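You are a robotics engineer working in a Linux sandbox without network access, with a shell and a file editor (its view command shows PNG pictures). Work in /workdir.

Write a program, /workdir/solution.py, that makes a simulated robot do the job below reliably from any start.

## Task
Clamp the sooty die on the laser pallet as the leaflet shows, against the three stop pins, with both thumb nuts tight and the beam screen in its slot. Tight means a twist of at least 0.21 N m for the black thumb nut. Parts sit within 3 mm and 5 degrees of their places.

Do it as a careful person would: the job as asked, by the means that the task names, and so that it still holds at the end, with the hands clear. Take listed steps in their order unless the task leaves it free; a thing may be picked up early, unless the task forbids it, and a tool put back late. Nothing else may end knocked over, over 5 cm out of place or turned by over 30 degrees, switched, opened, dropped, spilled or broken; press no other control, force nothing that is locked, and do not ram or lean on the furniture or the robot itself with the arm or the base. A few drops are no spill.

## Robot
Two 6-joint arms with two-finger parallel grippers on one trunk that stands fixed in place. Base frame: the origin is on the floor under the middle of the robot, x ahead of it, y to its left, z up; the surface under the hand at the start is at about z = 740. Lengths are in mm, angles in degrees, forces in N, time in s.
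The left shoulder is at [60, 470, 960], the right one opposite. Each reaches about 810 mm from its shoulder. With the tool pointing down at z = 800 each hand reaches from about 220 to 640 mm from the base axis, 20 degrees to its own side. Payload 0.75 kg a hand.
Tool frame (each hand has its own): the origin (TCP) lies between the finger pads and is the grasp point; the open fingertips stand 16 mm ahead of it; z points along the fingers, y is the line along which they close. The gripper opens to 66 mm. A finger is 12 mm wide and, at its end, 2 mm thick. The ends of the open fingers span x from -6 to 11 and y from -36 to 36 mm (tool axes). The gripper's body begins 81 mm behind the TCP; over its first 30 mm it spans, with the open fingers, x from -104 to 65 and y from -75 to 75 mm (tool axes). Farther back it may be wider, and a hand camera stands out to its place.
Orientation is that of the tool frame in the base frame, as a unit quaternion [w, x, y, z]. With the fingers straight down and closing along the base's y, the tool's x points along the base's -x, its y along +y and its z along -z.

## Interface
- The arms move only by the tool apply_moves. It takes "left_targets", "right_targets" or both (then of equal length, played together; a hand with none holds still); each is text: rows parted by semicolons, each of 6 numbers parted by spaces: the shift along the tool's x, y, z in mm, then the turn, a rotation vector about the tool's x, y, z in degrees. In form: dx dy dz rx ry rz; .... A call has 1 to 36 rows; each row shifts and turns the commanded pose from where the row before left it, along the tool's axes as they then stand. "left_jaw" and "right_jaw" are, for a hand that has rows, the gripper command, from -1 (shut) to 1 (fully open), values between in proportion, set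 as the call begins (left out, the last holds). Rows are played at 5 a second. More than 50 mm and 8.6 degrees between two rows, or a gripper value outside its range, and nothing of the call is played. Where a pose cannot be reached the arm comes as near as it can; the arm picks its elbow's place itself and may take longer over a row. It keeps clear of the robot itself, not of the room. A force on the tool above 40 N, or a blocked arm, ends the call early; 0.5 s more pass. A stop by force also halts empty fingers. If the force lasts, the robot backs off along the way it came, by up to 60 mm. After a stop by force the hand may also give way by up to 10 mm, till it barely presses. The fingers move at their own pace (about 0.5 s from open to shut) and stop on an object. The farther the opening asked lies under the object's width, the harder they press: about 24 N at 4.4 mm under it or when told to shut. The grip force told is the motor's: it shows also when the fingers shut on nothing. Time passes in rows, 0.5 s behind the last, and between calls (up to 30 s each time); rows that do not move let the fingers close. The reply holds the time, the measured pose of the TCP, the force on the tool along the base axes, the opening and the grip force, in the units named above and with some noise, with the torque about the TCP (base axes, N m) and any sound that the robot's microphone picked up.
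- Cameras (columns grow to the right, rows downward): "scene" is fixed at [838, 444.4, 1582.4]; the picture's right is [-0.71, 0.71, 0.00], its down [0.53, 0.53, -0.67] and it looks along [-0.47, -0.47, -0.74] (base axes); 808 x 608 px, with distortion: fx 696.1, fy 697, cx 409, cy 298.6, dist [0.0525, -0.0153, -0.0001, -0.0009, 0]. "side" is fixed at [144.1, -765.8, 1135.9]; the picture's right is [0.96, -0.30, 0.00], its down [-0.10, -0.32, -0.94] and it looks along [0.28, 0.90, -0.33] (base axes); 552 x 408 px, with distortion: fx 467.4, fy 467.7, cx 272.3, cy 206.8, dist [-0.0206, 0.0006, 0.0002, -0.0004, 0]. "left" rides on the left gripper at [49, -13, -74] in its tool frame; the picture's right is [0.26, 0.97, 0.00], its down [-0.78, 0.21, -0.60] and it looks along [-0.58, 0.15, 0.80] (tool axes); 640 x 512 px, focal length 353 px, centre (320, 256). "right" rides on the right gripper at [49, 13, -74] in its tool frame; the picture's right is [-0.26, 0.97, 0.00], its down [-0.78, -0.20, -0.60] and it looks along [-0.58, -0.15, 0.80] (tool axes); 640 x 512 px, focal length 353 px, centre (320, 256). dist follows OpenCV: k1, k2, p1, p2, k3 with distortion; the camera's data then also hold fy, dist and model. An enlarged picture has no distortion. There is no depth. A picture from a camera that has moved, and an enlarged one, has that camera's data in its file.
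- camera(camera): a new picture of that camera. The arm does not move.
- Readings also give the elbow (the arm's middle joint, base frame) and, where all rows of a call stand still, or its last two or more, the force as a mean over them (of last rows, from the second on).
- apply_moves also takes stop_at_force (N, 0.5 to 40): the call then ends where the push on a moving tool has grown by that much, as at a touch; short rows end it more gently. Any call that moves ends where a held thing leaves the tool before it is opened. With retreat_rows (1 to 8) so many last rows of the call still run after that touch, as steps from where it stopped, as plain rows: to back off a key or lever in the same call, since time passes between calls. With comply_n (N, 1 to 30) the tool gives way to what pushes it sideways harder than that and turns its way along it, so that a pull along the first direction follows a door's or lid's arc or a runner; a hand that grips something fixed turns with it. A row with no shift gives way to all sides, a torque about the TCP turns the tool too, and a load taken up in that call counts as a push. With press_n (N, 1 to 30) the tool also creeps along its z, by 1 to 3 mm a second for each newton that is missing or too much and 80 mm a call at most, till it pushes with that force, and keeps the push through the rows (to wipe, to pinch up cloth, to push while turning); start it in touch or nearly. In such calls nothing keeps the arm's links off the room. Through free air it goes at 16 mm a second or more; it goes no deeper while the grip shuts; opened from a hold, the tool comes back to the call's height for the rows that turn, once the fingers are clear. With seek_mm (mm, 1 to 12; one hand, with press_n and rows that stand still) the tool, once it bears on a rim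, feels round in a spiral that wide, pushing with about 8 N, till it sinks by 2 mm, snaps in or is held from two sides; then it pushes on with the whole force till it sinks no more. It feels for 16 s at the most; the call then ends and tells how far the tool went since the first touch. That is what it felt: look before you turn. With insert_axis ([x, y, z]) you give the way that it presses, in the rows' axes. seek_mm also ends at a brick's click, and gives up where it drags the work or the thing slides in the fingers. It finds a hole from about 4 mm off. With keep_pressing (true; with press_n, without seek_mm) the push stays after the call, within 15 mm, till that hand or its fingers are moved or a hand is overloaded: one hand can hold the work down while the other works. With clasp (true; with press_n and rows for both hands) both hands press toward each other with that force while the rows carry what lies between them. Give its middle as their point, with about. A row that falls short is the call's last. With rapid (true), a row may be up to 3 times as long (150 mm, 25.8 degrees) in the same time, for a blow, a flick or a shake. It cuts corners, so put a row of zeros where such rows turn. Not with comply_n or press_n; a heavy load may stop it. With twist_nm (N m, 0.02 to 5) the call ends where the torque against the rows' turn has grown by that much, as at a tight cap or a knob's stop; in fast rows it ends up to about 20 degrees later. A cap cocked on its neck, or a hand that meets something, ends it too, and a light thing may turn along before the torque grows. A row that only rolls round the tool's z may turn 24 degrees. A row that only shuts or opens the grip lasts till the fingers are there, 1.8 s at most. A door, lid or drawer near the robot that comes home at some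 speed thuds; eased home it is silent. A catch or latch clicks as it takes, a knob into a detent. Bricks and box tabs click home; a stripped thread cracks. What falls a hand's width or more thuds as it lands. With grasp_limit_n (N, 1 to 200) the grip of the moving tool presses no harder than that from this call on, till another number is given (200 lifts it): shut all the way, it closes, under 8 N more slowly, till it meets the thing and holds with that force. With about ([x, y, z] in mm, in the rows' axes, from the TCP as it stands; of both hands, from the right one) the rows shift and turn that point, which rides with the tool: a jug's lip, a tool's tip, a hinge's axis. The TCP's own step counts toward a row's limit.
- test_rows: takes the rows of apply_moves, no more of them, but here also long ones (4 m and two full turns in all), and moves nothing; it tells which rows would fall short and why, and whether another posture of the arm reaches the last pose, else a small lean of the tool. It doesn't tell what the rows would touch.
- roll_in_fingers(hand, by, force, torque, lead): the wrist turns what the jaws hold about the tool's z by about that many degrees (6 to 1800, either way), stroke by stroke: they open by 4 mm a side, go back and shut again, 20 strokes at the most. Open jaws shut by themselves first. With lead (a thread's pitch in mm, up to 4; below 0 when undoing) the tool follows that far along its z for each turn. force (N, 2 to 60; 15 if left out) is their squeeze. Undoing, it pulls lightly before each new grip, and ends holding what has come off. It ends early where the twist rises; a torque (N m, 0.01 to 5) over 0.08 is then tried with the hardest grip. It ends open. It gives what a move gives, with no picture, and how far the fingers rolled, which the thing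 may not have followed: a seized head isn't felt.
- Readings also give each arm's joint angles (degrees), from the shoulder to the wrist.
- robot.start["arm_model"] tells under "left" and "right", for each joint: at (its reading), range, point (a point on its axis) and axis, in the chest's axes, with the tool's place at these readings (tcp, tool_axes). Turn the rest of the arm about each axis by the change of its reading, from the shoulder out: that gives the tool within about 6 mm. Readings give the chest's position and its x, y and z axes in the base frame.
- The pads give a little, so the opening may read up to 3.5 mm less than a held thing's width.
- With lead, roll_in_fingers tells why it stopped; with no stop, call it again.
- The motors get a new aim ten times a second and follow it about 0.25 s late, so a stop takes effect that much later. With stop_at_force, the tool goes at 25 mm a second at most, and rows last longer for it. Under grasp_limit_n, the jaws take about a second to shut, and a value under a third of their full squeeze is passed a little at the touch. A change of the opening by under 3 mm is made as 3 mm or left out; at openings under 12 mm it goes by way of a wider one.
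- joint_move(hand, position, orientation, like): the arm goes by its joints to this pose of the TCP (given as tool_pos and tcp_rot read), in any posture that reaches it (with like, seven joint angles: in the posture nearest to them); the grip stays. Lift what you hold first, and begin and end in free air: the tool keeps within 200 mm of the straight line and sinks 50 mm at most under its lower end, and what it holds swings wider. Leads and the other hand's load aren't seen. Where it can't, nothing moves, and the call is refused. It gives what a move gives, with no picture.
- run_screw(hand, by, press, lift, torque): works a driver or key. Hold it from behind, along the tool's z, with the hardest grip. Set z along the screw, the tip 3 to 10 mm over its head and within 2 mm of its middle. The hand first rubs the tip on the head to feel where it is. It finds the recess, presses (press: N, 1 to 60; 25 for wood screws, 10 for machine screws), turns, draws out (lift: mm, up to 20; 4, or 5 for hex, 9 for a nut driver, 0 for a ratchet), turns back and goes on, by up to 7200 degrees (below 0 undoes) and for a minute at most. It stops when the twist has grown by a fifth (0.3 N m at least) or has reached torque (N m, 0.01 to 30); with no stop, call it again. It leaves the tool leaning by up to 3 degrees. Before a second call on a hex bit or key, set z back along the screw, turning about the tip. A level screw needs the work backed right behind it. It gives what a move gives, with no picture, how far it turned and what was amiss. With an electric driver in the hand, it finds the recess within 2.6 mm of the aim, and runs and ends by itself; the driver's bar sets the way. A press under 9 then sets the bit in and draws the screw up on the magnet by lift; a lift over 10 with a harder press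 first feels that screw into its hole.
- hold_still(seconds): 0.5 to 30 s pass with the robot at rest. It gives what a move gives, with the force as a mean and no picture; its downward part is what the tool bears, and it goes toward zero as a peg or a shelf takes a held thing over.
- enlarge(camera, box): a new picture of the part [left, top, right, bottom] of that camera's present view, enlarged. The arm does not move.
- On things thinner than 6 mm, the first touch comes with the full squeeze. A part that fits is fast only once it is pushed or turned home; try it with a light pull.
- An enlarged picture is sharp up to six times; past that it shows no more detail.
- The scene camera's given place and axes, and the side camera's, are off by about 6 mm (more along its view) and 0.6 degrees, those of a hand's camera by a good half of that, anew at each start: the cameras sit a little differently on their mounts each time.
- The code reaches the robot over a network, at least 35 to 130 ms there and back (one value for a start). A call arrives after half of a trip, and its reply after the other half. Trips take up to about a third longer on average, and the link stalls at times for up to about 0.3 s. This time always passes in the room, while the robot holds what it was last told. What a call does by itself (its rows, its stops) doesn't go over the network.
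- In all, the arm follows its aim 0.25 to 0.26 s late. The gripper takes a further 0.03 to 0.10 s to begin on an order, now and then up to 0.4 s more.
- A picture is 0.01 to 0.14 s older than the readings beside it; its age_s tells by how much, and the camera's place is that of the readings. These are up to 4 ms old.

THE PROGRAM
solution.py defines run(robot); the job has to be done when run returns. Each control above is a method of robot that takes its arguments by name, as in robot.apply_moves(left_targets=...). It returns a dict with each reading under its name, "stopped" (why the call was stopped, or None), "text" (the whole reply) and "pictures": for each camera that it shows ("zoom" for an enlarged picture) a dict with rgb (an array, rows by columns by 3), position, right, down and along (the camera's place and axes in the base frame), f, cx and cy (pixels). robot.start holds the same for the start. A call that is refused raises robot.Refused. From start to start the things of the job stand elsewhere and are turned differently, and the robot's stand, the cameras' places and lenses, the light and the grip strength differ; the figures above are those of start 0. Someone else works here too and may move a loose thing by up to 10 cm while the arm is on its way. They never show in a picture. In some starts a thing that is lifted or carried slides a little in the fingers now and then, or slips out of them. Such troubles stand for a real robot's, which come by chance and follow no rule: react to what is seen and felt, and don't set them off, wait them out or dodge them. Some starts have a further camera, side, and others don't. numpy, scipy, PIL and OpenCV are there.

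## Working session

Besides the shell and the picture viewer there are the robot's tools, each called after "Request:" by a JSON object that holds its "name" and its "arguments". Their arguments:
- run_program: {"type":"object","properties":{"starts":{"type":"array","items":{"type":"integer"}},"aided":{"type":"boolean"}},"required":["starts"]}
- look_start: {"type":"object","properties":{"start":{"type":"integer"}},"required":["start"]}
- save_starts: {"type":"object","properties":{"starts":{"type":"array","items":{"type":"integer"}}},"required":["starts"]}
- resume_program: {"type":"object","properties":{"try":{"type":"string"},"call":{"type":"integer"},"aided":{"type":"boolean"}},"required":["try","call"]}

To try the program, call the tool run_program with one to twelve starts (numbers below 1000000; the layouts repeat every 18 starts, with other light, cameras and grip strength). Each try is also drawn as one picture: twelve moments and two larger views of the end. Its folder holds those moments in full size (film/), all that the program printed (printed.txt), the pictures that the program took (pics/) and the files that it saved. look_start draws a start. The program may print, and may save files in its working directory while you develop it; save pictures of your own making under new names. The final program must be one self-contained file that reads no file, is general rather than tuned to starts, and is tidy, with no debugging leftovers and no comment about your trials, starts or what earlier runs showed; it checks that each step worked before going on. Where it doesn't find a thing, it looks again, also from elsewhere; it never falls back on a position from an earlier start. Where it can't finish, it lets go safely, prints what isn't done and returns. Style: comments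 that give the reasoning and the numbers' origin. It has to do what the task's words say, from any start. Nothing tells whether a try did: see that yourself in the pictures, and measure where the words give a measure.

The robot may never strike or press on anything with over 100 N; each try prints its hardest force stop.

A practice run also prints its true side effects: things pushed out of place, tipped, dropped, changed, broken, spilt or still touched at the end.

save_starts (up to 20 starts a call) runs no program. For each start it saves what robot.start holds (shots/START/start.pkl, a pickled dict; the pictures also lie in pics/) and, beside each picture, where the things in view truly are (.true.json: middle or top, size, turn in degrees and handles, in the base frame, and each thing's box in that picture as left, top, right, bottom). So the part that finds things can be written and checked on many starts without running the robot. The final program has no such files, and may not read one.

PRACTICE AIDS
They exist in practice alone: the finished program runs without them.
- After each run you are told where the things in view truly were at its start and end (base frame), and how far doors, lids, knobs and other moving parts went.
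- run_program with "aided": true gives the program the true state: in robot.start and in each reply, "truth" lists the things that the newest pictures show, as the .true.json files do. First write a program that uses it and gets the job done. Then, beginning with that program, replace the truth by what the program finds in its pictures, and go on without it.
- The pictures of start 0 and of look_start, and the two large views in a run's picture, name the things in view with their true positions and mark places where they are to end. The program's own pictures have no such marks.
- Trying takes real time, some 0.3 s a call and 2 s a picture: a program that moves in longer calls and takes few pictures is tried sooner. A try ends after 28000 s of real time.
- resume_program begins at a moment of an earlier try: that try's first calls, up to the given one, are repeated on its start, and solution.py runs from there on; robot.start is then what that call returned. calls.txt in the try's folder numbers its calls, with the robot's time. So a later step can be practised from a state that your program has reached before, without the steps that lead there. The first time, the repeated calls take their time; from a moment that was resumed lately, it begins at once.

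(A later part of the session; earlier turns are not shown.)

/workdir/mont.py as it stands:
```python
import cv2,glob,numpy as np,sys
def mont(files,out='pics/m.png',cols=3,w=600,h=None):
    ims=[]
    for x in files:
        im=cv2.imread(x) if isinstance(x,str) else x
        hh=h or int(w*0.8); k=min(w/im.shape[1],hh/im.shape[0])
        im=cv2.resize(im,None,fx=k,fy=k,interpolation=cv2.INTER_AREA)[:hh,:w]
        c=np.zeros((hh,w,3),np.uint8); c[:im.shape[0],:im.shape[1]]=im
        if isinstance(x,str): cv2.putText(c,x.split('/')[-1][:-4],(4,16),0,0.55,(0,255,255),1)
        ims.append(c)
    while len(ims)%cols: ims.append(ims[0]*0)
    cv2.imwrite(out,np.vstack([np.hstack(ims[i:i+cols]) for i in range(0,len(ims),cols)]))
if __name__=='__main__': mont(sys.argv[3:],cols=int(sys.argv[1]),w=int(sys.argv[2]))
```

```bash
cd /workdir; grep -v snap runs/008_start0/printed.txt | cut -c1-170 | head -120
```

```text
     3 joint_move [ 0.35  0.15 -0.22 -0.45  0.2   0.44] was [-0.12 -0.46 -0.1   0.   -0.25 -0.2 ]
     7 joint_move [ 0.09 -0.11 -0.14 -0.07  0.03  0.11] was [-0.12 -0.46 -0.1   0.   -0.25 -0.2 ]
    14 fingers left 1.00 149 [ 2.19 -0.14 -5.44]
    18 calibrate left 0.85 942 [-0.06  1.91 -0.7  -0.75  0.92 -1.  ]
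    24 calibrate left 0.82 864 [-0.01  0.46  0.19  0.76 -0.17  0.11]
    32 calibrate left 0.95 1023 [-0.36 -0.25 -0.14  0.16  0.14 -0.01]
    37 calibrate left 0.83 930 [ 0.96  0.28  0.52  0.19 -0.08  0.08]
    46 calibrate left 0.74 238 [-1.1   0.18 -0.16 -0.49  0.62 -0.05]
    48 measure before 0.90 463 [-0.27  0.08  0.37  0.06  0.22 -0.  ] [0.07 0.04 0.15 0.09 0.1  2.  ]
    51 settle left [ 0.08 -0.6  -1.09] 0.48 [ 0.01 -0.27  0.27 -0.3  -0.23  0.65]
    55 settle left [-0.96  0.84 -0.57] 0.48 [-0.   -0.06  0.06  0.22 -0.4   0.04]
    56 settle left [-0.57 -0.49 -0.4 ] 0.32 [ 0.01 -0.04  0.01 -0.42 -0.07  0.6 ]
    58 settle left [ 0.26 -1.02 -0.  ] 0.36 [-0.01 -0.04  0.04 -0.42  0.14  0.1 ]
    60 settle left [ 0.08 -0.79 -0.1 ] 0.38 [-0.06 -0.02 -0.02 -0.12  0.16 -0.3 ]
    61 settle left [-0.26 -0.6  -0.2 ] 0.39 [ 0.01 -0.03 -0.   -0.41  0.03  0.7 ]
    63 calibrate left 0.84 300 [-0.08 -0.22  0.84 -0.1  -0.16  0.04]
    65 measure at 0.89 499 [ 0.55  0.   -0.43  0.1  -0.05  0.  ] [0.07 0.04 0.08 0.09 0.11 2.  ]
    65 settle left [ 0.05 -0.16 -0.79] 0.32 [-0.04 -0.13  0.05  0.11  0.05  0.18]
    65 pre tool [ 70.   260.63   7.93] goal [ 69.73 260.82   8.38] F [-0.38 -0.32 -0.65] w 35.90
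    68 shut tool [ 69.11 260.38   8.  ] goal [ 69.73 260.82   8.38] F [-0.37 -0.01 -0.33] w 14.70
    71 shut tool [ 69.11 260.47   8.  ] goal [ 69.73 260.82   8.38] F [-0.86 -0.13 -0.14] w 14.70
    73 in hand shut 0.85 244 [-0.62 -0.62  0.29 -0.34  0.08  0.  ] pos [5.14 0.15 7.71] [0.09 0.05 0.09 0.1  0.12 3.  ] w 14.70
    79 up tool [ 69.36 261.24 116.3 ] goal [ 69.95 260.8  118.72] F [ 1.5 -0.9 -1.5] w 14.70
    82 in hand lifted 0.84 240 [-0.02 -0.01  0.04  0.03 -0.07 -0.  ] pos [5.15 0.15 7.66] [0.09 0.05 0.09 0.1  0.12 3.  ] w 14.70
    92 calibrate left 0.88 208 [ 0.2   0.1  -0.12 -0.05 -0.19 -0.07]
    94 in hand hover 0.77 221 [ 0.04  0.01 -0.11 -0.09  0.15 -0.  ] pos [5.14 0.15 7.78] [0.09 0.05 0.09 0.11 0.13 3.  ] w 14.70
    94 settle left [0.33 0.86 4.3 ] 0.23 [ 0.    0.42  0.11  0.28 -0.64 -0.13]
    97 settle left [-0.19  0.91 -0.54] 0.20 [-0.03  0.14 -0.39  0.27  0.32 -0.22]
    99 settle left [-0.68  1.28 -0.51] 0.21 [-0.    0.11 -0.3   0.13  0.02 -0.01]
   101 settle left [0.02 0.32 0.37] 0.21 [-0.06  0.12 -0.16  0.28  0.1  -0.26]
   103 down 13.00 [ 0.62 -0.1  12.77] [-6.5  6.   2.4]
   104 down 11.00 [ 0.52  0.11 11.85] [ 1.4 -1.3  3. ]
   105 down 9.00 [ 0.24 -0.09  8.88] [-5.9  6.9  1.1]
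   107 down 7.00 [ 0.09 -0.02  7.14] [-0.4 -0.8  1.6]
   109 down 5.00 [-0.18 -0.01  4.47] [-5.1  6.7  1.3]
   110 down 3.00 [ 0.17 -0.74  4.14] [ 0.  -1.2  2.2]
   112 down 1.00 [ 0.26 -0.45  3.44] [-6.5  6.3  5.3]
   115 down -1.00 [ 0.46 -0.55  3.44] [-5.7  6.1  7. ]
   117 down -3.00 [ 0.56 -0.75  3.34] [-3.3  3.5 12.2]
   119 down -5.00 [ 0.81 -0.88  3.22] [-3.2  3.2 16.4]
   120 down -7.00 [ 0.71 -0.98  3.03] [-4.8  5.3 18.6]
   122 in hand pressed 0.70 200 [ 0.03  0.08  0.01  0.15  0.25 -0.  ] pos [5.09 0.22 7.78] [0.1  0.07 0.09 0.19 0.16 3.  ] w 14.70
   122 seat [ 1.26  0.41  2.7   0.43 -0.05 -0.04]
   127 relaxed tool [34.26 20.84 19.28] goal [34.82 20.73 18.57] F [-3.09  2.62  1.11] w 14.70
   129 open tool [34.86 20.53 19.47] goal [34.82 20.73 18.57] F [ 0.95 -1.18  0.27] w 24.80
   133 calibrate left 0.94 257 [ 0.19  0.04 -0.08  0.19 -0.01 -0.  ]
   135 measure placed 0.81 435 [ 0.71  0.35  0.08  0.13 -0.13  0.  ] [0.08 0.04 0.14 0.1  0.12 2.  ]
   147 calibrate left 0.83 500 [ 0.25 -0.26  0.02 -0.12 -0.23 -0.01]
   149 measure before 0.90 491 [ 0.08  0.09 -0.04  0.12 -0.    0.  ] [0.08 0.06 0.14 0.09 0.09 2.  ]
   151 settle left [-1.1  -0.11 -2.13] 0.30 [-0.05 -0.26 -0.09 -0.31  0.13  0.44]
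   153 settle left [ 1.32 -0.89  1.18] 0.42 [ 0.08  0.02  0.25 -0.87 -0.1   1.25]
   155 settle left [ 1.54 -0.18  1.09] 0.53 [ 0.02  0.05  0.09  0.49  0.2  -0.07]
   157 settle left [-0.6  -0.84  0.38] 0.27 [-0.06  0.07  0.03 -0.67 -0.16  0.78]
   158 settle left [0.46 0.95 0.3 ] 0.38 [-0.02  0.05  0.02  1.34 -0.1  -1.52]
   160 settle left [1.54 0.34 0.9 ] 0.54 [-0.07  0.05  0.03  1.82  0.23 -1.99]
   161 settle left [0.19 0.69 0.39] 0.22 [ 0.03  0.06  0.07  0.5  -0.25 -0.58]
   164 settle left [ 0.21 -0.3   0.28] 0.20 [-0.   -0.    0.17 -0.29 -0.29  0.44]
   166 calibrate left 0.85 330 [-0.13  0.1   0.19  0.1  -0.16 -0.05]
   168 measure at 0.92 499 [ 0.33  0.08 -0.22 -0.08 -0.02  0.  ] [0.08 0.06 0.07 0.1  0.11 2.  ]
   168 settle left [0.72 0.26 0.01] 0.11 [ 0.08 -0.06  0.17 -0.02 -0.17  0.18]
   170 settle left [ 0.52 -0.37  0.62] 0.33 [ 0.03  0.07 -0.09 -0.46  0.33  0.37]
   170 pre tool [  1.03 243.35  15.05] goal [  0.54 243.69  14.45] F [-1.1  0.7 -1.3] w 35.70
   172 shut tool [  1.13 243.25  15.15] goal [  0.54 243.69  14.45] F [-0.01  0.28 -0.46] w 14.70
   174 shut tool [  1.23 243.16  15.25] goal [  0.54 243.69  14.45] F [ 0.25  0.26 -0.2 ] w 14.70
   176 in hand shut 0.78 211 [-0.15 -0.1   0.61 -0.12  0.02  0.  ] pos [ 7.9   0.15 13.84] [0.1  0.07 0.09 0.11 0.14 3.  ] w 14.70
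   182 up tool [  0.73 243.56 125.8 ] goal [  0.54 243.69 124.45] F [ 1.8 -1.1 -0.5] w 14.70
   184 in hand lifted 0.87 234 [-0.05 -0.05  0.07  0.07 -0.08 -0.  ] pos [ 7.93  0.13 13.75] [0.09 0.07 0.09 0.11 0.13 3.  ] w 14.70
   194 calibrate left 0.65 180 [ 0.3   0.18 -0.51  0.28 -0.04  0.01]
   196 in hand hover 0.83 221 [ 0.09  0.07 -0.14 -0.17  0.17  0.  ] pos [ 7.9   0.15 13.92] [0.1  0.07 0.09 0.11 0.13 3.  ] w 14.70
   196 settle left [-1.24 -0.44  4.36] 0.42 [-0.19  0.28  0.52  0.31 -1.19 -0.35]
   199 settle left [-1.45 -0.74  1.31] 0.37 [-0.03  0.18 -0.07 -0.53 -0.14  0.53]
   200 settle left [ 0.43 -0.79  1.32] 0.11 [-0.03  0.01  0.23  0.07 -0.15 -0.13]
   203 settle left [-0.15  0.77 -0.15] 0.22 [-0.03  0.05 -0.1   0.3  -0.07 -0.17]
   205 settle left [ 0.28 -0.11  1.73] 0.14 [-0.04  0.14  0.09  0.21 -0.2  -0.12]
   206 settle left [-0.35 -0.59 -0.49] 0.23 [-0.06 -0.04 -0.06 -0.01  0.19  0.16]
   208 settle left [-0.52  1.3  -1.03] 0.50 [-0.02 -0.04 -0.05  0.29 -0.25 -0.57]
   210 settle left [-1.32 -0.84 -0.21] 0.42 [ 0.02  0.04 -0.12 -0.7   0.11  0.6 ]
   213 settle left [ 0.06 -1.93  1.59] 0.43 [ 0.04 -0.07  0.44 -0.67 -0.25  0.69]
   215 settle left [ 0.62 -0.52  0.81] 0.19 [-0.   -0.02  0.17  0.09 -0.06 -0.22]
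   217 settle left [-0.26  1.02 -1.06] 0.18 [ 0.04 -0.02 -0.13 -0.01 -0.02  0.11]
   219 settle left [ 0.48 -0.76  0.31] 0.26 [-0.05 -0.02  0.05  0.2   0.18 -0.34]
   223 down 13.00 [ 1.14  0.67 13.67] [ 0.5 -0.7  2.1]
   224 down 11.00 [ 1.32  0.4  12.13] [ 1.7 -1.8  2.7]
   226 down 9.00 [ 0.84 -0.43 11.47] [-8.3  8.8  3.5]
   228 down 7.00 [ 1.34 -1.5  11.02] [ 0.8 -1.2 11. ]
   230 down 5.00 [ 1.46 -1.8  10.9 ] [-3.3  3.4  9.1]
   232 down 3.00 [ 1.29 -1.67 10.9 ] [-2.2  2.1 11.2]
   234 down 1.00 [ 1.4  -1.88 10.78] [-2.9  2.  10.8]
   236 down -1.00 [ 0.35 -0.94  2.01] [ 0.2 -2.   2.9]
   238 down -3.00 [ 0.07 -0.79  0.43] [-1.9  0.5  4.5]
   240 down -5.00 [ 0.55 -1.02  0.41] [-3.1  1.7  7.3]
   242 down -7.00 [ 1.06 -1.33  0.29] [-2.3  2.   8.4]
   244 in hand pressed 0.71 187 [-0.14 -0.1   0.24 -1.15  2.15 -0.  ] pos [ 7.94  0.12 13.63] [0.1  0.08 0.08 0.14 0.16 3.  ] w 14.70
   244 seat [ 1.1   1.12  0.27 -0.93  1.79 -0.14]
   249 relaxed tool [ 33.88 -26.31  23.22] goal [ 34.32 -25.8   23.  ] F [-2.29  2.17  3.15] w 14.70
   250 open tool [ 34.19 -26.2   23.32] goal [ 34.32 -25.8   23.  ] F [-0.22  0.38  0.61] w 24.60
   255 calibrate left 0.88 284 [ 0.31 -0.32  0.01 -0.27 -0.3   0.13]
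   257 measure placed 0.80 433 [ 0.61  0.44 -0.1   0.19 -0.14  0.  ] [0.08 0.06 0.13 0.11 0.12 2.  ]
   266 calibrate left 0.92 473 [-0.33  0.08  0.54  0.12  0.14  0.05]
   268 measure before 0.89 400 [-0.02  0.13 -0.25  0.02  0.03 -0.  ] [0.04 0.07 0.2  0.1  0.11 2.  ]
   270 settle left [ 0.57 -0.01  1.44] 0.28 [ 0.01  0.16  0.02  0.07 -0.02 -0.25]
   272 settle left [ 0.52 -0.04  0.03] 0.39 [-0.04  0.06 -0.14  0.21  0.32 -0.43]
   273 calibrate left 0.82 276 [ 0.49  0.23 -0.13 -0.08 -0.23 -0.02]
   275 measure at 0.83 464 [ 0.09  0.13  0.15  0.06 -0.11  0.  ] [0.03 0.07 0.1  0.12 0.11 2.  ]
   275 settle left [ 0.71  0.57 -0.19] 0.44 [ 0.01  0.1  -0.27  0.29  0.48 -0.4 ]
   278 settle left [-0.65  0.2   1.36] 0.15 [-0.05  0.19 -0.03  0.07 -0.29 -0.02]
   278 pre tool [ 39.39 171.94  19.48] goal [ 40.03 171.76  18.12] F [-2.7  1.5  0.4] w 35.70
   279 shut tool [ 40.07 171.93  19.76] goal [ 40.03 171.76  18.12] F [-0.84  0.74 -0.07] w 14.70
   282 shut tool [ 40.18 171.83  19.96] goal [ 40.03 171.76  18.12] F [-2.99  2.13  0.02] w 14.70
   283 in hand shut 0.71 186 [ 0.07  0.32  0.6  -0.49 -0.89 -0.  ] pos [ 3.68 -0.01 20.22] [0.05 0.09 0.14 0.15 0.15 3.  ] w 14.70
   289 up tool [ 39.79 170.76 129.65] goal [ 40.03 171.76 128.12] F [ 2.  -1.1 -0.4] w 14.70
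   291 in hand lifted 0.84 218 [-0.06 -0.04  0.12  0.1   0.12  0.  ] pos [ 3.74  0.02 20.1 ] [0.04 0.08 0.13 0.11 0.1  3.  ] w 14.70
   301 calibrate left 0.83 577 [ 0.42 -0.58 -0.   -0.02  0.07 -0.03]
   303 in hand hover 0.62 161 [-0.05  0.02 -0.08 -0.04  0.2  -0.  ] pos [ 3.76  0.07 20.17] [0.06 0.1  0.16 0.13 0.16 3.  ] w 14.70
   303 settle left [-0.32 -0.39  5.51] 0.28 [-0.18  0.47  0.28  0.35 -0.76 -0.36]
   306 settle left [-0.3  -0.37  0.44] 0.19 [ 0.03 -0.03  0.15 -0.2  -0.19  0.09]
   308 settle left [-0.74  0.27 -0.95] 0.09 [-0.01 -0.01 -0.19 -0.07  0.12  0.02]
   310 settle left [-0.16 -0.54 -0.07] 0.18 [ 0.03 -0.03  0.03 -0.2   0.03  0.11]
   312 settle left [-0.26 -0.54 -0.07] 0.18 [ 0.02 -0.02  0.01 -0.2   0.05  0.1 ]
   314 settle left [-0.26 -0.44 -0.07] 0.18 [ 0.03 -0.   -0.02 -0.21  0.06  0.11]
```

```bash
cd /workdir; python mont.py 5 400 runs/008_start0/s00[3-9]*.jpg runs/008_start0/s01[01]*.jpg runs/008_start0/s019*.jpg runs/008_start0/s020*.jpg  runs/008_start0/s03[01]*.jpg runs/008_start0/s04[0-4]*.jpg runs/008_start0/s05[134]*.jpg
```

```text
(no output)
```

View /workdir/pics/m.png

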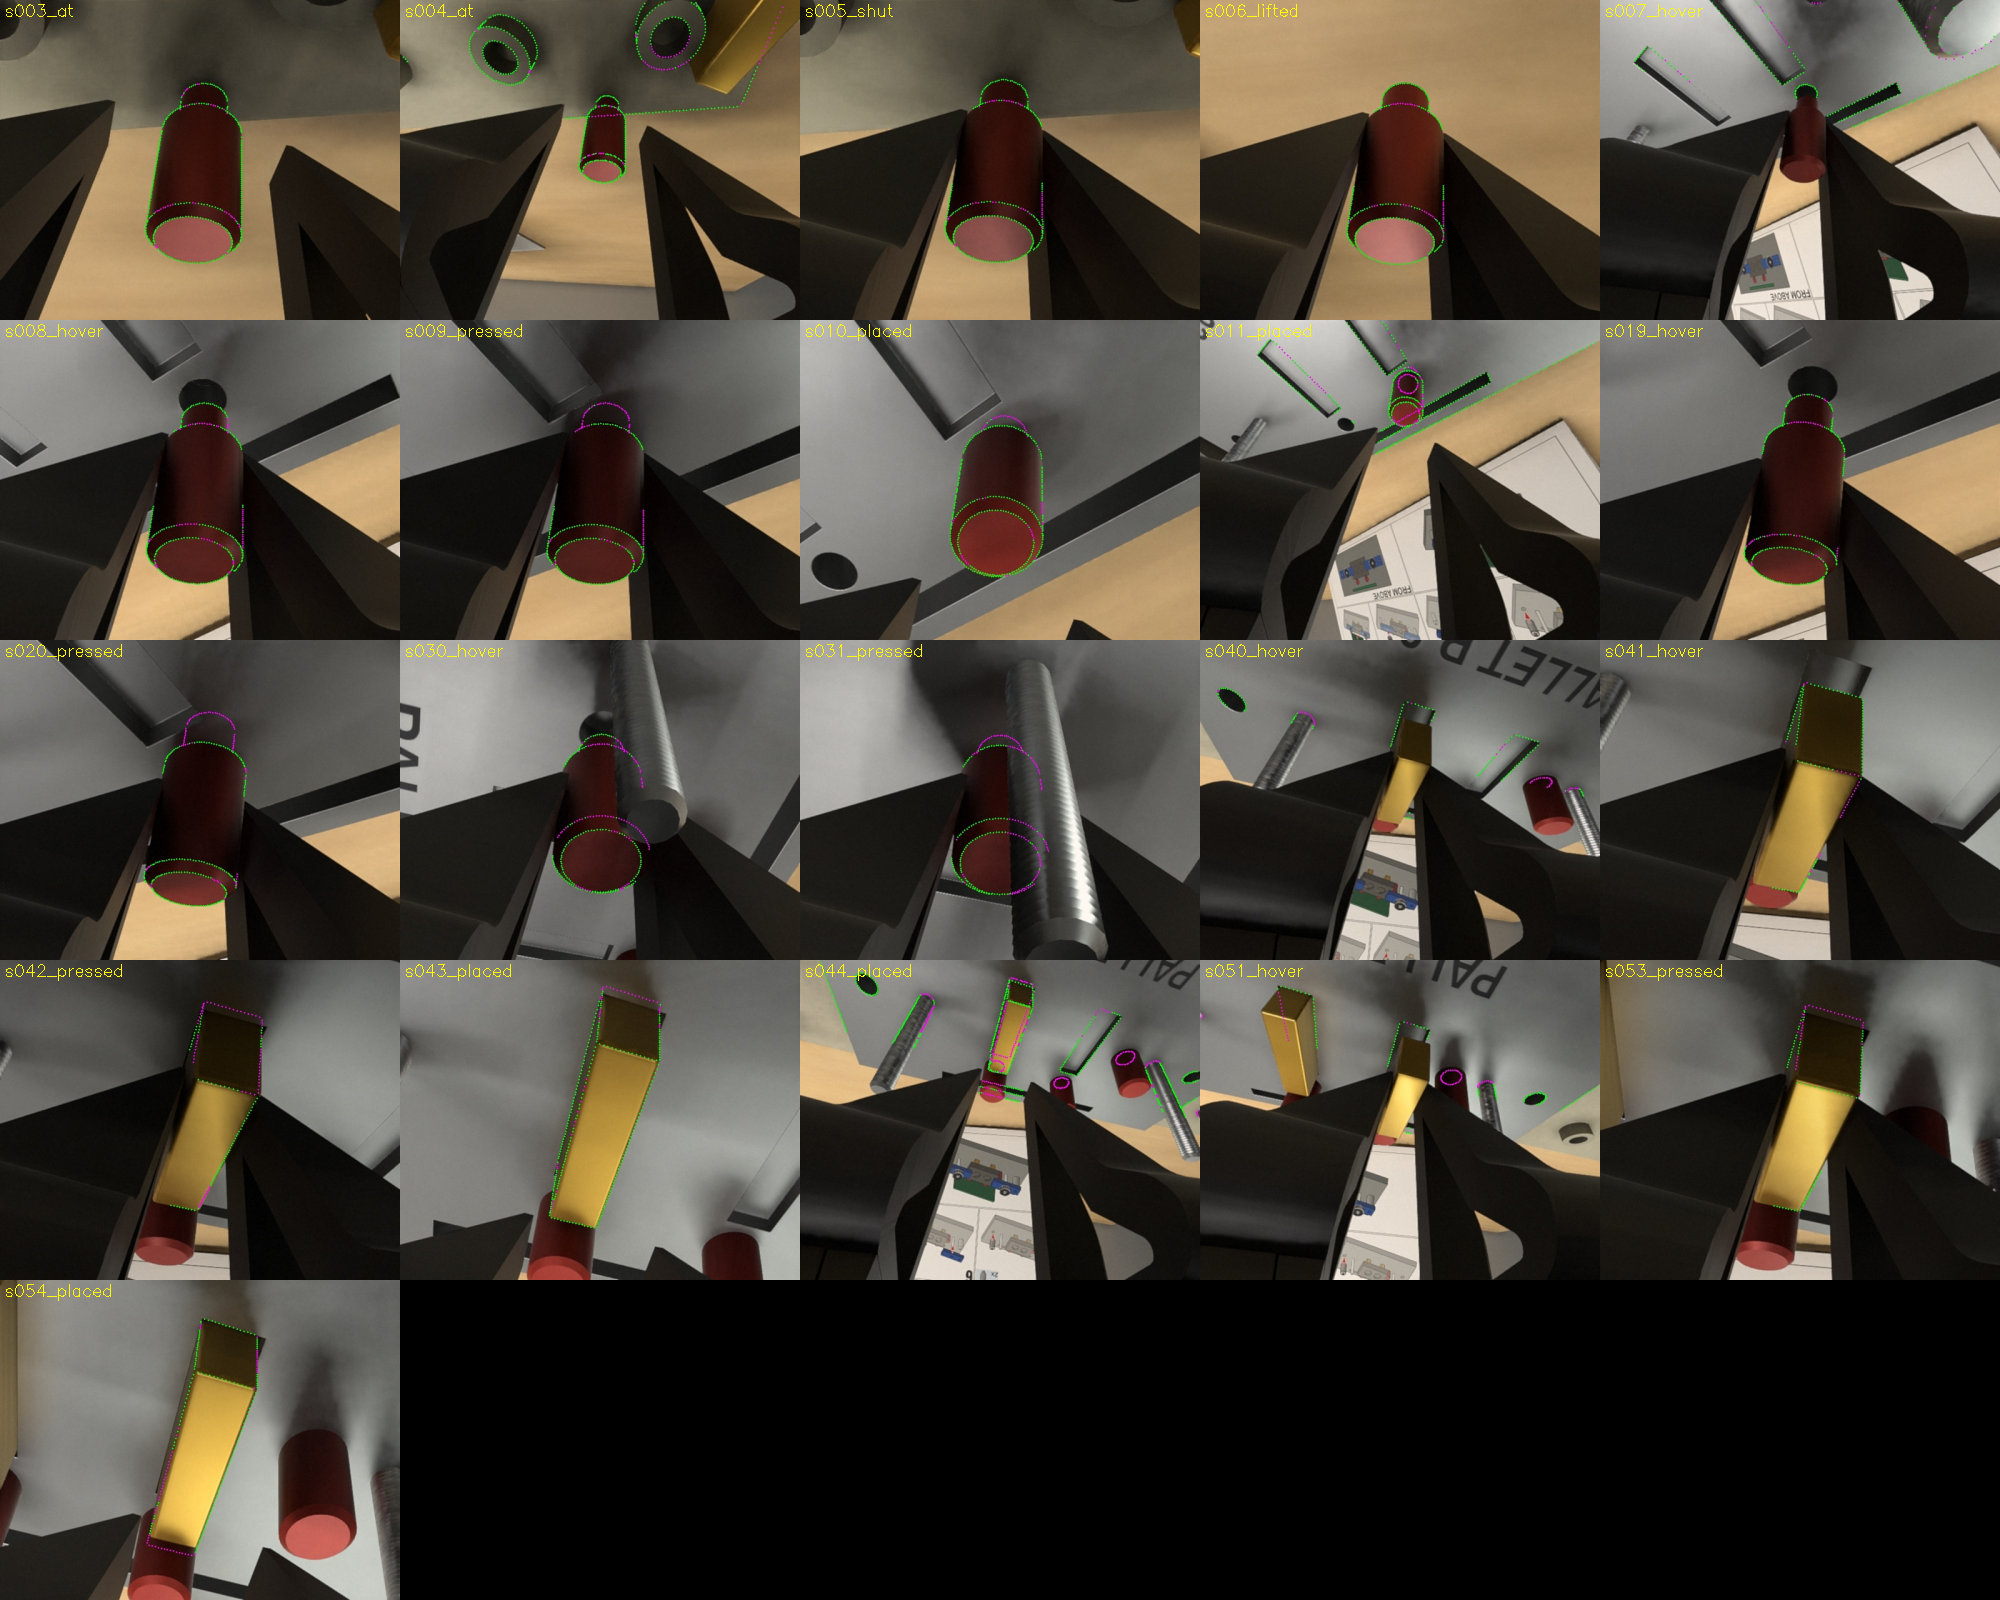

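```bash
cd /workdir; grep -E "settle|down|joint_move|up tool|seat|placed" runs/008_start3/printed.txt | grep -v snap| cut -c1-110 | sed -n '1,60p;95,150p'
```

```text
     3 joint_move [ 0.05  0.29 -0.19 -0.35  0.36  0.35] was [-0.12 -0.46 -0.1   0.   -0.25 -0.2 ]
     7 joint_move [ 0.14  0.03 -0.52 -0.1   0.15  0.17] was [-0.12 -0.46 -0.1   0.   -0.25 -0.2 ]
    55 settle left [ 1.31  0.37 -1.29] 0.43 [ 0.03 -0.43  0.5   0.1  -0.3  -0.41]
    57 settle left [ 1.01  0.26 -1.48] 0.42 [ 0.01 -0.42  0.42  0.1  -0.24 -0.43]
    59 settle left [-3.73 -0.   -3.88] 0.36 [ 0.01 -0.19 -0.66 -0.06  0.49  0.08]
    60 settle left [-2.21  0.23 -2.28] 0.24 [ 0.04 -0.12 -0.36 -0.05  0.24  0.09]
    62 settle left [-1.01  0.27 -1.29] 0.34 [ 0.05 -0.13 -0.05 -0.07 -0.06  0.34]
    64 settle left [-0.29  0.58  1.51] 0.37 [ 0.03  0.36 -0.33  0.2   0.31 -0.25]
    66 settle left [-1.73  0.37  1.38] 0.16 [-0.01  0.42 -0.39  0.27 -0.03 -0.35]
    67 settle left [0.19 0.36 1.78] 0.20 [-0.02  0.26 -0.02  0.28 -0.14 -0.37]
    72 settle left [-2.91 -0.47 -1.59] 0.59 [-0.07 -0.06 -0.2   0.03 -0.33 -0.16]
    74 settle left [ 1.21 -0.73  0.1 ] 0.31 [-0.13 -0.1   0.2   0.18  0.01  0.  ]
    75 settle left [-1.8  -0.71 -0.97] 0.42 [-0.05 -0.03 -0.13 -0.25 -0.19 -0.01]
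    78 settle left [-0.41  0.19 -0.61] 0.30 [ 0.01 -0.05 -0.09  0.08  0.13  0.23]
    82 settle left [ 0.59 -0.15 -1.07] 0.49 [-0.1  -0.2   0.03  0.44  0.29 -0.05]
    94 up tool [ 59.03 382.29 105.75] goal [ 59.02 381.86 106.5 ] F [ 3.1  0.  -1.2] w 14.40
   110 settle left [-1.37  1.24 -0.65] 0.72 [-0.12 -0.13  0.23  0.45 -0.76 -0.4 ]
   113 settle left [0.75 1.16 0.15] 0.17 [ 0.09  0.02  0.01  0.2  -0.09 -0.05]
   115 settle left [0.57 0.33 0.35] 0.21 [ 0.03  0.11 -0.17  0.11  0.25 -0.03]
   117 settle left [-1.38 -0.07  0.15] 0.41 [ 0.03  0.08 -0.09 -0.45 -0.17  0.15]
   119 settle left [ 1.1  -0.16  1.44] 0.22 [ 0.02  0.1   0.09  0.15  0.   -0.08]
   121 settle left [-1.66  0.54 -1.46] 0.14 [-0.08  0.04 -0.38  0.03  0.21 -0.08]
   123 settle left [ 0.16 -0.91  0.84] 0.18 [-0.1   0.02  0.14  0.12 -0.06 -0.03]
   126 settle left [-0.82  0.09 -0.16] 0.16 [-0.08  0.08 -0.19  0.11  0.09 -0.3 ]
   128 settle left [-0.8   0.01 -0.16] 0.05 [-0.08  0.07 -0.17  0.08  0.08 -0.13]
   130 settle left [-0.49 -0.18  0.64] 0.05 [-0.07  0.09 -0.04  0.1  -0.08 -0.15]
   132 settle left [-0.39 -0.08  0.54] 0.05 [-0.06  0.08 -0.03  0.09 -0.07 -0.13]
   134 down 13.00 [ 0.7  -0.86 15.05] [ 0.  -0.4  1.2]
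   135 down 11.00 [-0.4  -0.08 11.36] [-1.1  0.1  1.4]
   137 down 9.00 [-1.09  0.47  8.96] [-3.2  2.5  1.4]
   138 down 7.00 [-0.63  0.11  6.05] [ 0.1 -0.1  1.3]
   140 down 5.00 [-0.77  0.36  3.76] [-3.2  3.   2.6]
   141 down 3.00 [-0.59  0.16  3.75] [-1.4  2.3  1.4]
   143 down 1.00 [-0.26 -0.19  3.76] [-9.1  6.   5.8]
   145 down -1.00 [-0.36 -0.39  3.66] [-7.9  6.6 10.8]
   147 down -3.00 [ 0.14 -0.75  3.63] [-7.3  5.3 15.5]
   149 down -5.00 [ 0.47 -1.01  3.44] [-5.2  5.  16.9]
   151 down -7.00 [ 0.57 -1.    3.44] [-6.1  6.9 19.2]
   153 seat [ 1.13 -1.73  3.06  2.32  0.9  -0.1 ]
   166 measure placed 0.83 440 [ 0.41  0.07  0.23 -0.06  0.01  0.  ] [0.06 0.06 0.14 0.11 0.1  2.  ]
   180 settle left [-0.41  0.01 -2.29] 0.25 [-0.06 -0.36  0.03  0.36  0.11 -0.47]
   182 settle left [-1.16 -0.96 -1.35] 0.39 [-0.11 -0.17  0.04 -0.55 -0.21  0.52]
   184 settle left [ 0.39 -1.06  1.04] 0.19 [-0.08  0.11  0.07 -0.35 -0.03  0.27]
   185 settle left [-0.17 -0.09  0.82] 0.26 [-0.08  0.11  0.16  0.63 -0.49 -0.78]
   187 settle left [ 1.31 -1.09  2.69] 0.37 [-0.12  0.33  0.13  0.43 -0.14 -0.34]
   190 settle left [ 0.25 -0.22  0.01] 0.21 [ 0.1  -0.02 -0.   -1.79  0.1   1.89]
   193 settle left [ 0.82 -0.91 -0.24] 0.18 [-0.02 -0.15  0.15 -1.03  0.09  1.06]
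   195 settle left [ 0.31 -0.1  -0.22] 0.18 [ 0.11 -0.08  0.09 -1.55 -0.07  1.58]
   207 up tool [ 17.59 266.49 128.35] goal [ 18.08 267.96 124.95] F [-0.3 -0.6 -0.7] w 14.40
   222 settle left [-2.76  1.94  3.6 ] 0.71 [-0.09  0.59 -0.11  0.26 -1.19 -0.32]
   225 settle left [-0.65 -0.57 -0.1 ] 0.21 [-0.09  0.09 -0.26 -0.02  0.36  0.03]
   226 settle left [-0.35 -0.66  0.58] 0.19 [-0.06  0.05  0.   -0.07  0.01  0.17]
   228 settle left [-1.25  0.13  0.64] 0.33 [-0.03  0.1   0.02 -0.21 -0.39  0.27]
   230 settle left [ 0.6  -0.94  0.6 ] 0.35 [-0.04 -0.08  0.26  0.13 -0.09 -0.48]
   232 settle left [-1.5   1.06 -1.79] 0.36 [-0.05  0.03 -0.42  0.12  0.23 -0.45]
   235 settle left [-0.05 -0.77  1.08] 0.11 [-0.05  0.07  0.09 -0.02 -0.08  0.03]
   237 settle left [-0.47 -0.2   0.68] 0.24 [-0.05  0.02  0.18  0.06 -0.37  0.05]
   239 settle left [-0.57 -0.09  0.88] 0.24 [-0.05  0.06  0.14  0.06 -0.38  0.05]
   241 settle left [ 0.09 -0.74  1.11] 0.12 [-0.09  0.04  0.15  0.2  -0.14 -0.17]
   243 settle left [-0.36 -0.29  0.3 ] 0.10 [-0.07  0.01  0.06  0.12 -0.13 -0.09]
   367 settle left [ 0.42 -0.2  -1.87] 0.18 [ 0.   -0.16 -0.12  0.01  0.43  0.1 ]
   369 settle left [ 0.16  0.15 -0.97] 0.10 [-0.01 -0.15  0.07  0.08  0.01 -0.06]
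   370 down 13.00 [-0.53  0.69 13.24] [ 2.9 -1.7  1. ]
   371 down 11.00 [-0.69  0.54 11.44] [-5.4  4.5  1.1]
   372 down 9.00 [-0.14  0.29 10.44] [-1.1  1.2  4.3]
   374 down 7.00 [-0.07  0.37  8.04] [-1.8  1.8  2.1]
   375 down 5.00 [-0.21  0.14  6.14] [-1.4  1.9  3.9]
   377 down 3.00 [-0.05  0.35  4.77] [-0.8  0.2  3.7]
   378 down 1.00 [0.21 0.43 2.17] [-1.7  2.3  2.2]
   380 down -1.00 [0.11 0.29 0.91] [ 1.  -0.6  7.3]
   381 down -3.00 [0.05 0.17 0.88] [-5.8  5.4  6.4]
   383 down -5.00 [0.18 0.05 0.75] [-9.6  8.2  8.1]
   385 down -7.00 [ 0.28 -0.05  0.74] [-10.7   9.9  11.7]
   387 seat [-0.36  1.04  0.45  0.05  0.17 -0.24]
   398 measure placed 0.66 310 [-0.12  0.61  0.12  0.25 -0.27  0.  ] [0.05 0.09 0.24 0.12 0.15 2.  ]
   413 settle left [ 0.52  0.91 -0.44] 0.25 [ 0.11 -0.17  0.11  0.26 -0.05 -0.35]
   414 settle left [ 1.98 -1.2   1.41] 0.42 [ 0.07  0.18  0.25 -0.65  0.11  0.73]
   415 settle left [-0.97  0.71 -0.87] 0.49 [-0.1  -0.23  0.07  0.13 -0.39 -0.14]
   417 settle left [ 1.81 -1.1   0.8 ] 0.36 [-0.12  0.03  0.18  0.15  0.08 -0.3 ]
   418 settle left [-1.14  0.56 -0.37] 0.43 [ 0.21  0.02 -0.03 -0.75 -0.04  1.08]
   419 settle left [ 1.18 -0.53  0.58] 0.36 [ 0.06  0.07  0.12 -0.21  0.13  0.55]
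   420 settle left [ 0.07 -0.46  0.17] 0.30 [ 0.03  0.11 -0.11 -0.04  0.26  0.22]
   422 settle left [ 0.97 -0.57 -0.1 ] 0.08 [-0.03 -0.1   0.19 -0.17 -0.    0.19]
   424 settle left [-0.16 -0.03 -0.53] 0.32 [ 0.05 -0.06 -0.09  0.28  0.22  0.04]
   427 settle left [-0.13  0.16 -0.85] 0.70 [ 0.36 -0.16  0.33 -1.99  0.02  2.39]
   437 up tool [-57.79 372.82 102.48] goal [-59.28 371.76 100.5 ] F [ 1.5 -0.1 -0.4] w 11.10
   450 settle left [-1.64  0.69  2.84] 1.26 [-0.32 -0.17  1.07  0.2  -2.16 -0.1 ]
   453 settle left [-0.55 -0.94 -0.49] 0.24 [-0.06  0.01 -0.14 -0.05  0.33 -0.11]
   454 settle left [ 1.02 -1.03  1.22] 0.13 [ 0.03 -0.06  0.37 -0.08 -0.17  0.21]
   457 settle left [ 0.    0.83 -0.62] 0.15 [ 0.05 -0.04 -0.05  0.   -0.06  0.01]
   459 settle left [ 1.06 -0.77  1.85] 0.20 [ 0.01  0.07  0.23  0.06 -0.12 -0.01]
   460 settle left [-0.93  0.65 -0.94] 0.27 [-0.02 -0.03 -0.09 -0.09 -0.09 -0.11]
   462 settle left [0.24 0.2  0.02] 0.13 [-0.02 -0.04  0.08  0.14 -0.12 -0.11]
   463 down 6.00 [-0.12 -0.48  5.24] [0.  0.2 1. ]
   465 down 4.00 [-0.25 -0.63  5.14] [-3.7  3.9  0. ]
   466 down 2.00 [ 0.23 -1.23  3.93] [-2.2  1.8  4.9]
   467 down 0.00 [ 0.41 -1.32  3.75] [-0.6 -1.  12.9]
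   469 down -2.00 [ 0.43 -1.36  3.78] [-2.3  0.1 15.1]
   470 down -4.00 [ 0.53 -1.46  3.78] [-9.3  8.  13.4]
   472 down -6.00 [ 0.67 -1.46  3.71] [-5.2  4.8 18.5]
   474 down -8.00 [ 0.67 -1.46  3.71] [-9.   7.2 21.2]
   476 seat [ 1.36 -1.32  2.87 -0.17 -1.08 -0.64]
   487 measure placed 0.77 368 [ 0.4  -0.44 -0.14 -0.31  1.35 -0.31] [0.18 0.04 0.24 0.13 0.24 0.08]
   502 settle left [-2.16 -0.88 -3.11] 0.32 [-0.13 -0.39 -0.3  -0.43  0.35  0.52]
   504 settle left [ 1.21  0.37 -0.47] 0.28 [ 0.07 -0.08  0.03 -0.09  0.29  0.07]
   505 settle left [-0.25  0.58 -0.11] 0.25 [ 0.07 -0.08  0.11  0.18 -0.25 -0.16]
   508 settle left [ 2.66 -0.13  2.65] 0.28 [-0.05  0.25  0.48  0.6  -0.38 -0.63]
   511 settle left [ 3.1  -0.39  2.63] 0.43 [ 0.05  0.24  0.39  0.09 -0.22 -0.07]
   514 settle left [ 3.18 -0.45  2.44] 0.68 [ 0.11  0.3   0.19 -0.32  0.1   0.16]
   517 settle left [ 1.69 -0.23  2.63] 0.18 [ 0.01  0.32  0.26  0.27 -0.34 -0.35]
   520 settle left [ 1.44 -0.06  2.52] 0.40 [ 0.11  0.36  0.09 -0.08 -0.21  0.25]
   522 settle left [ 1.56 -0.06  2.48] 0.40 [-0.06  0.42  0.07  0.32 -0.01 -0.48]
   526 settle left [ 1.34 -0.07  2.47] 0.44 [-0.03  0.45 -0.02  0.16  0.04 -0.13]
   529 settle left [ 1.64 -0.07  2.57] 0.44 [-0.02  0.45  0.03  0.16  0.03 -0.29]
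   536 settle left [ 1.63 -0.79  2.12] 0.63 [-0.36  0.42  0.09  0.66  0.23 -0.91]
   539 settle left [1.44 0.03 2.38] 0.37 [ 0.1   0.37  0.04 -0.07 -0.1   0.1 ]
```

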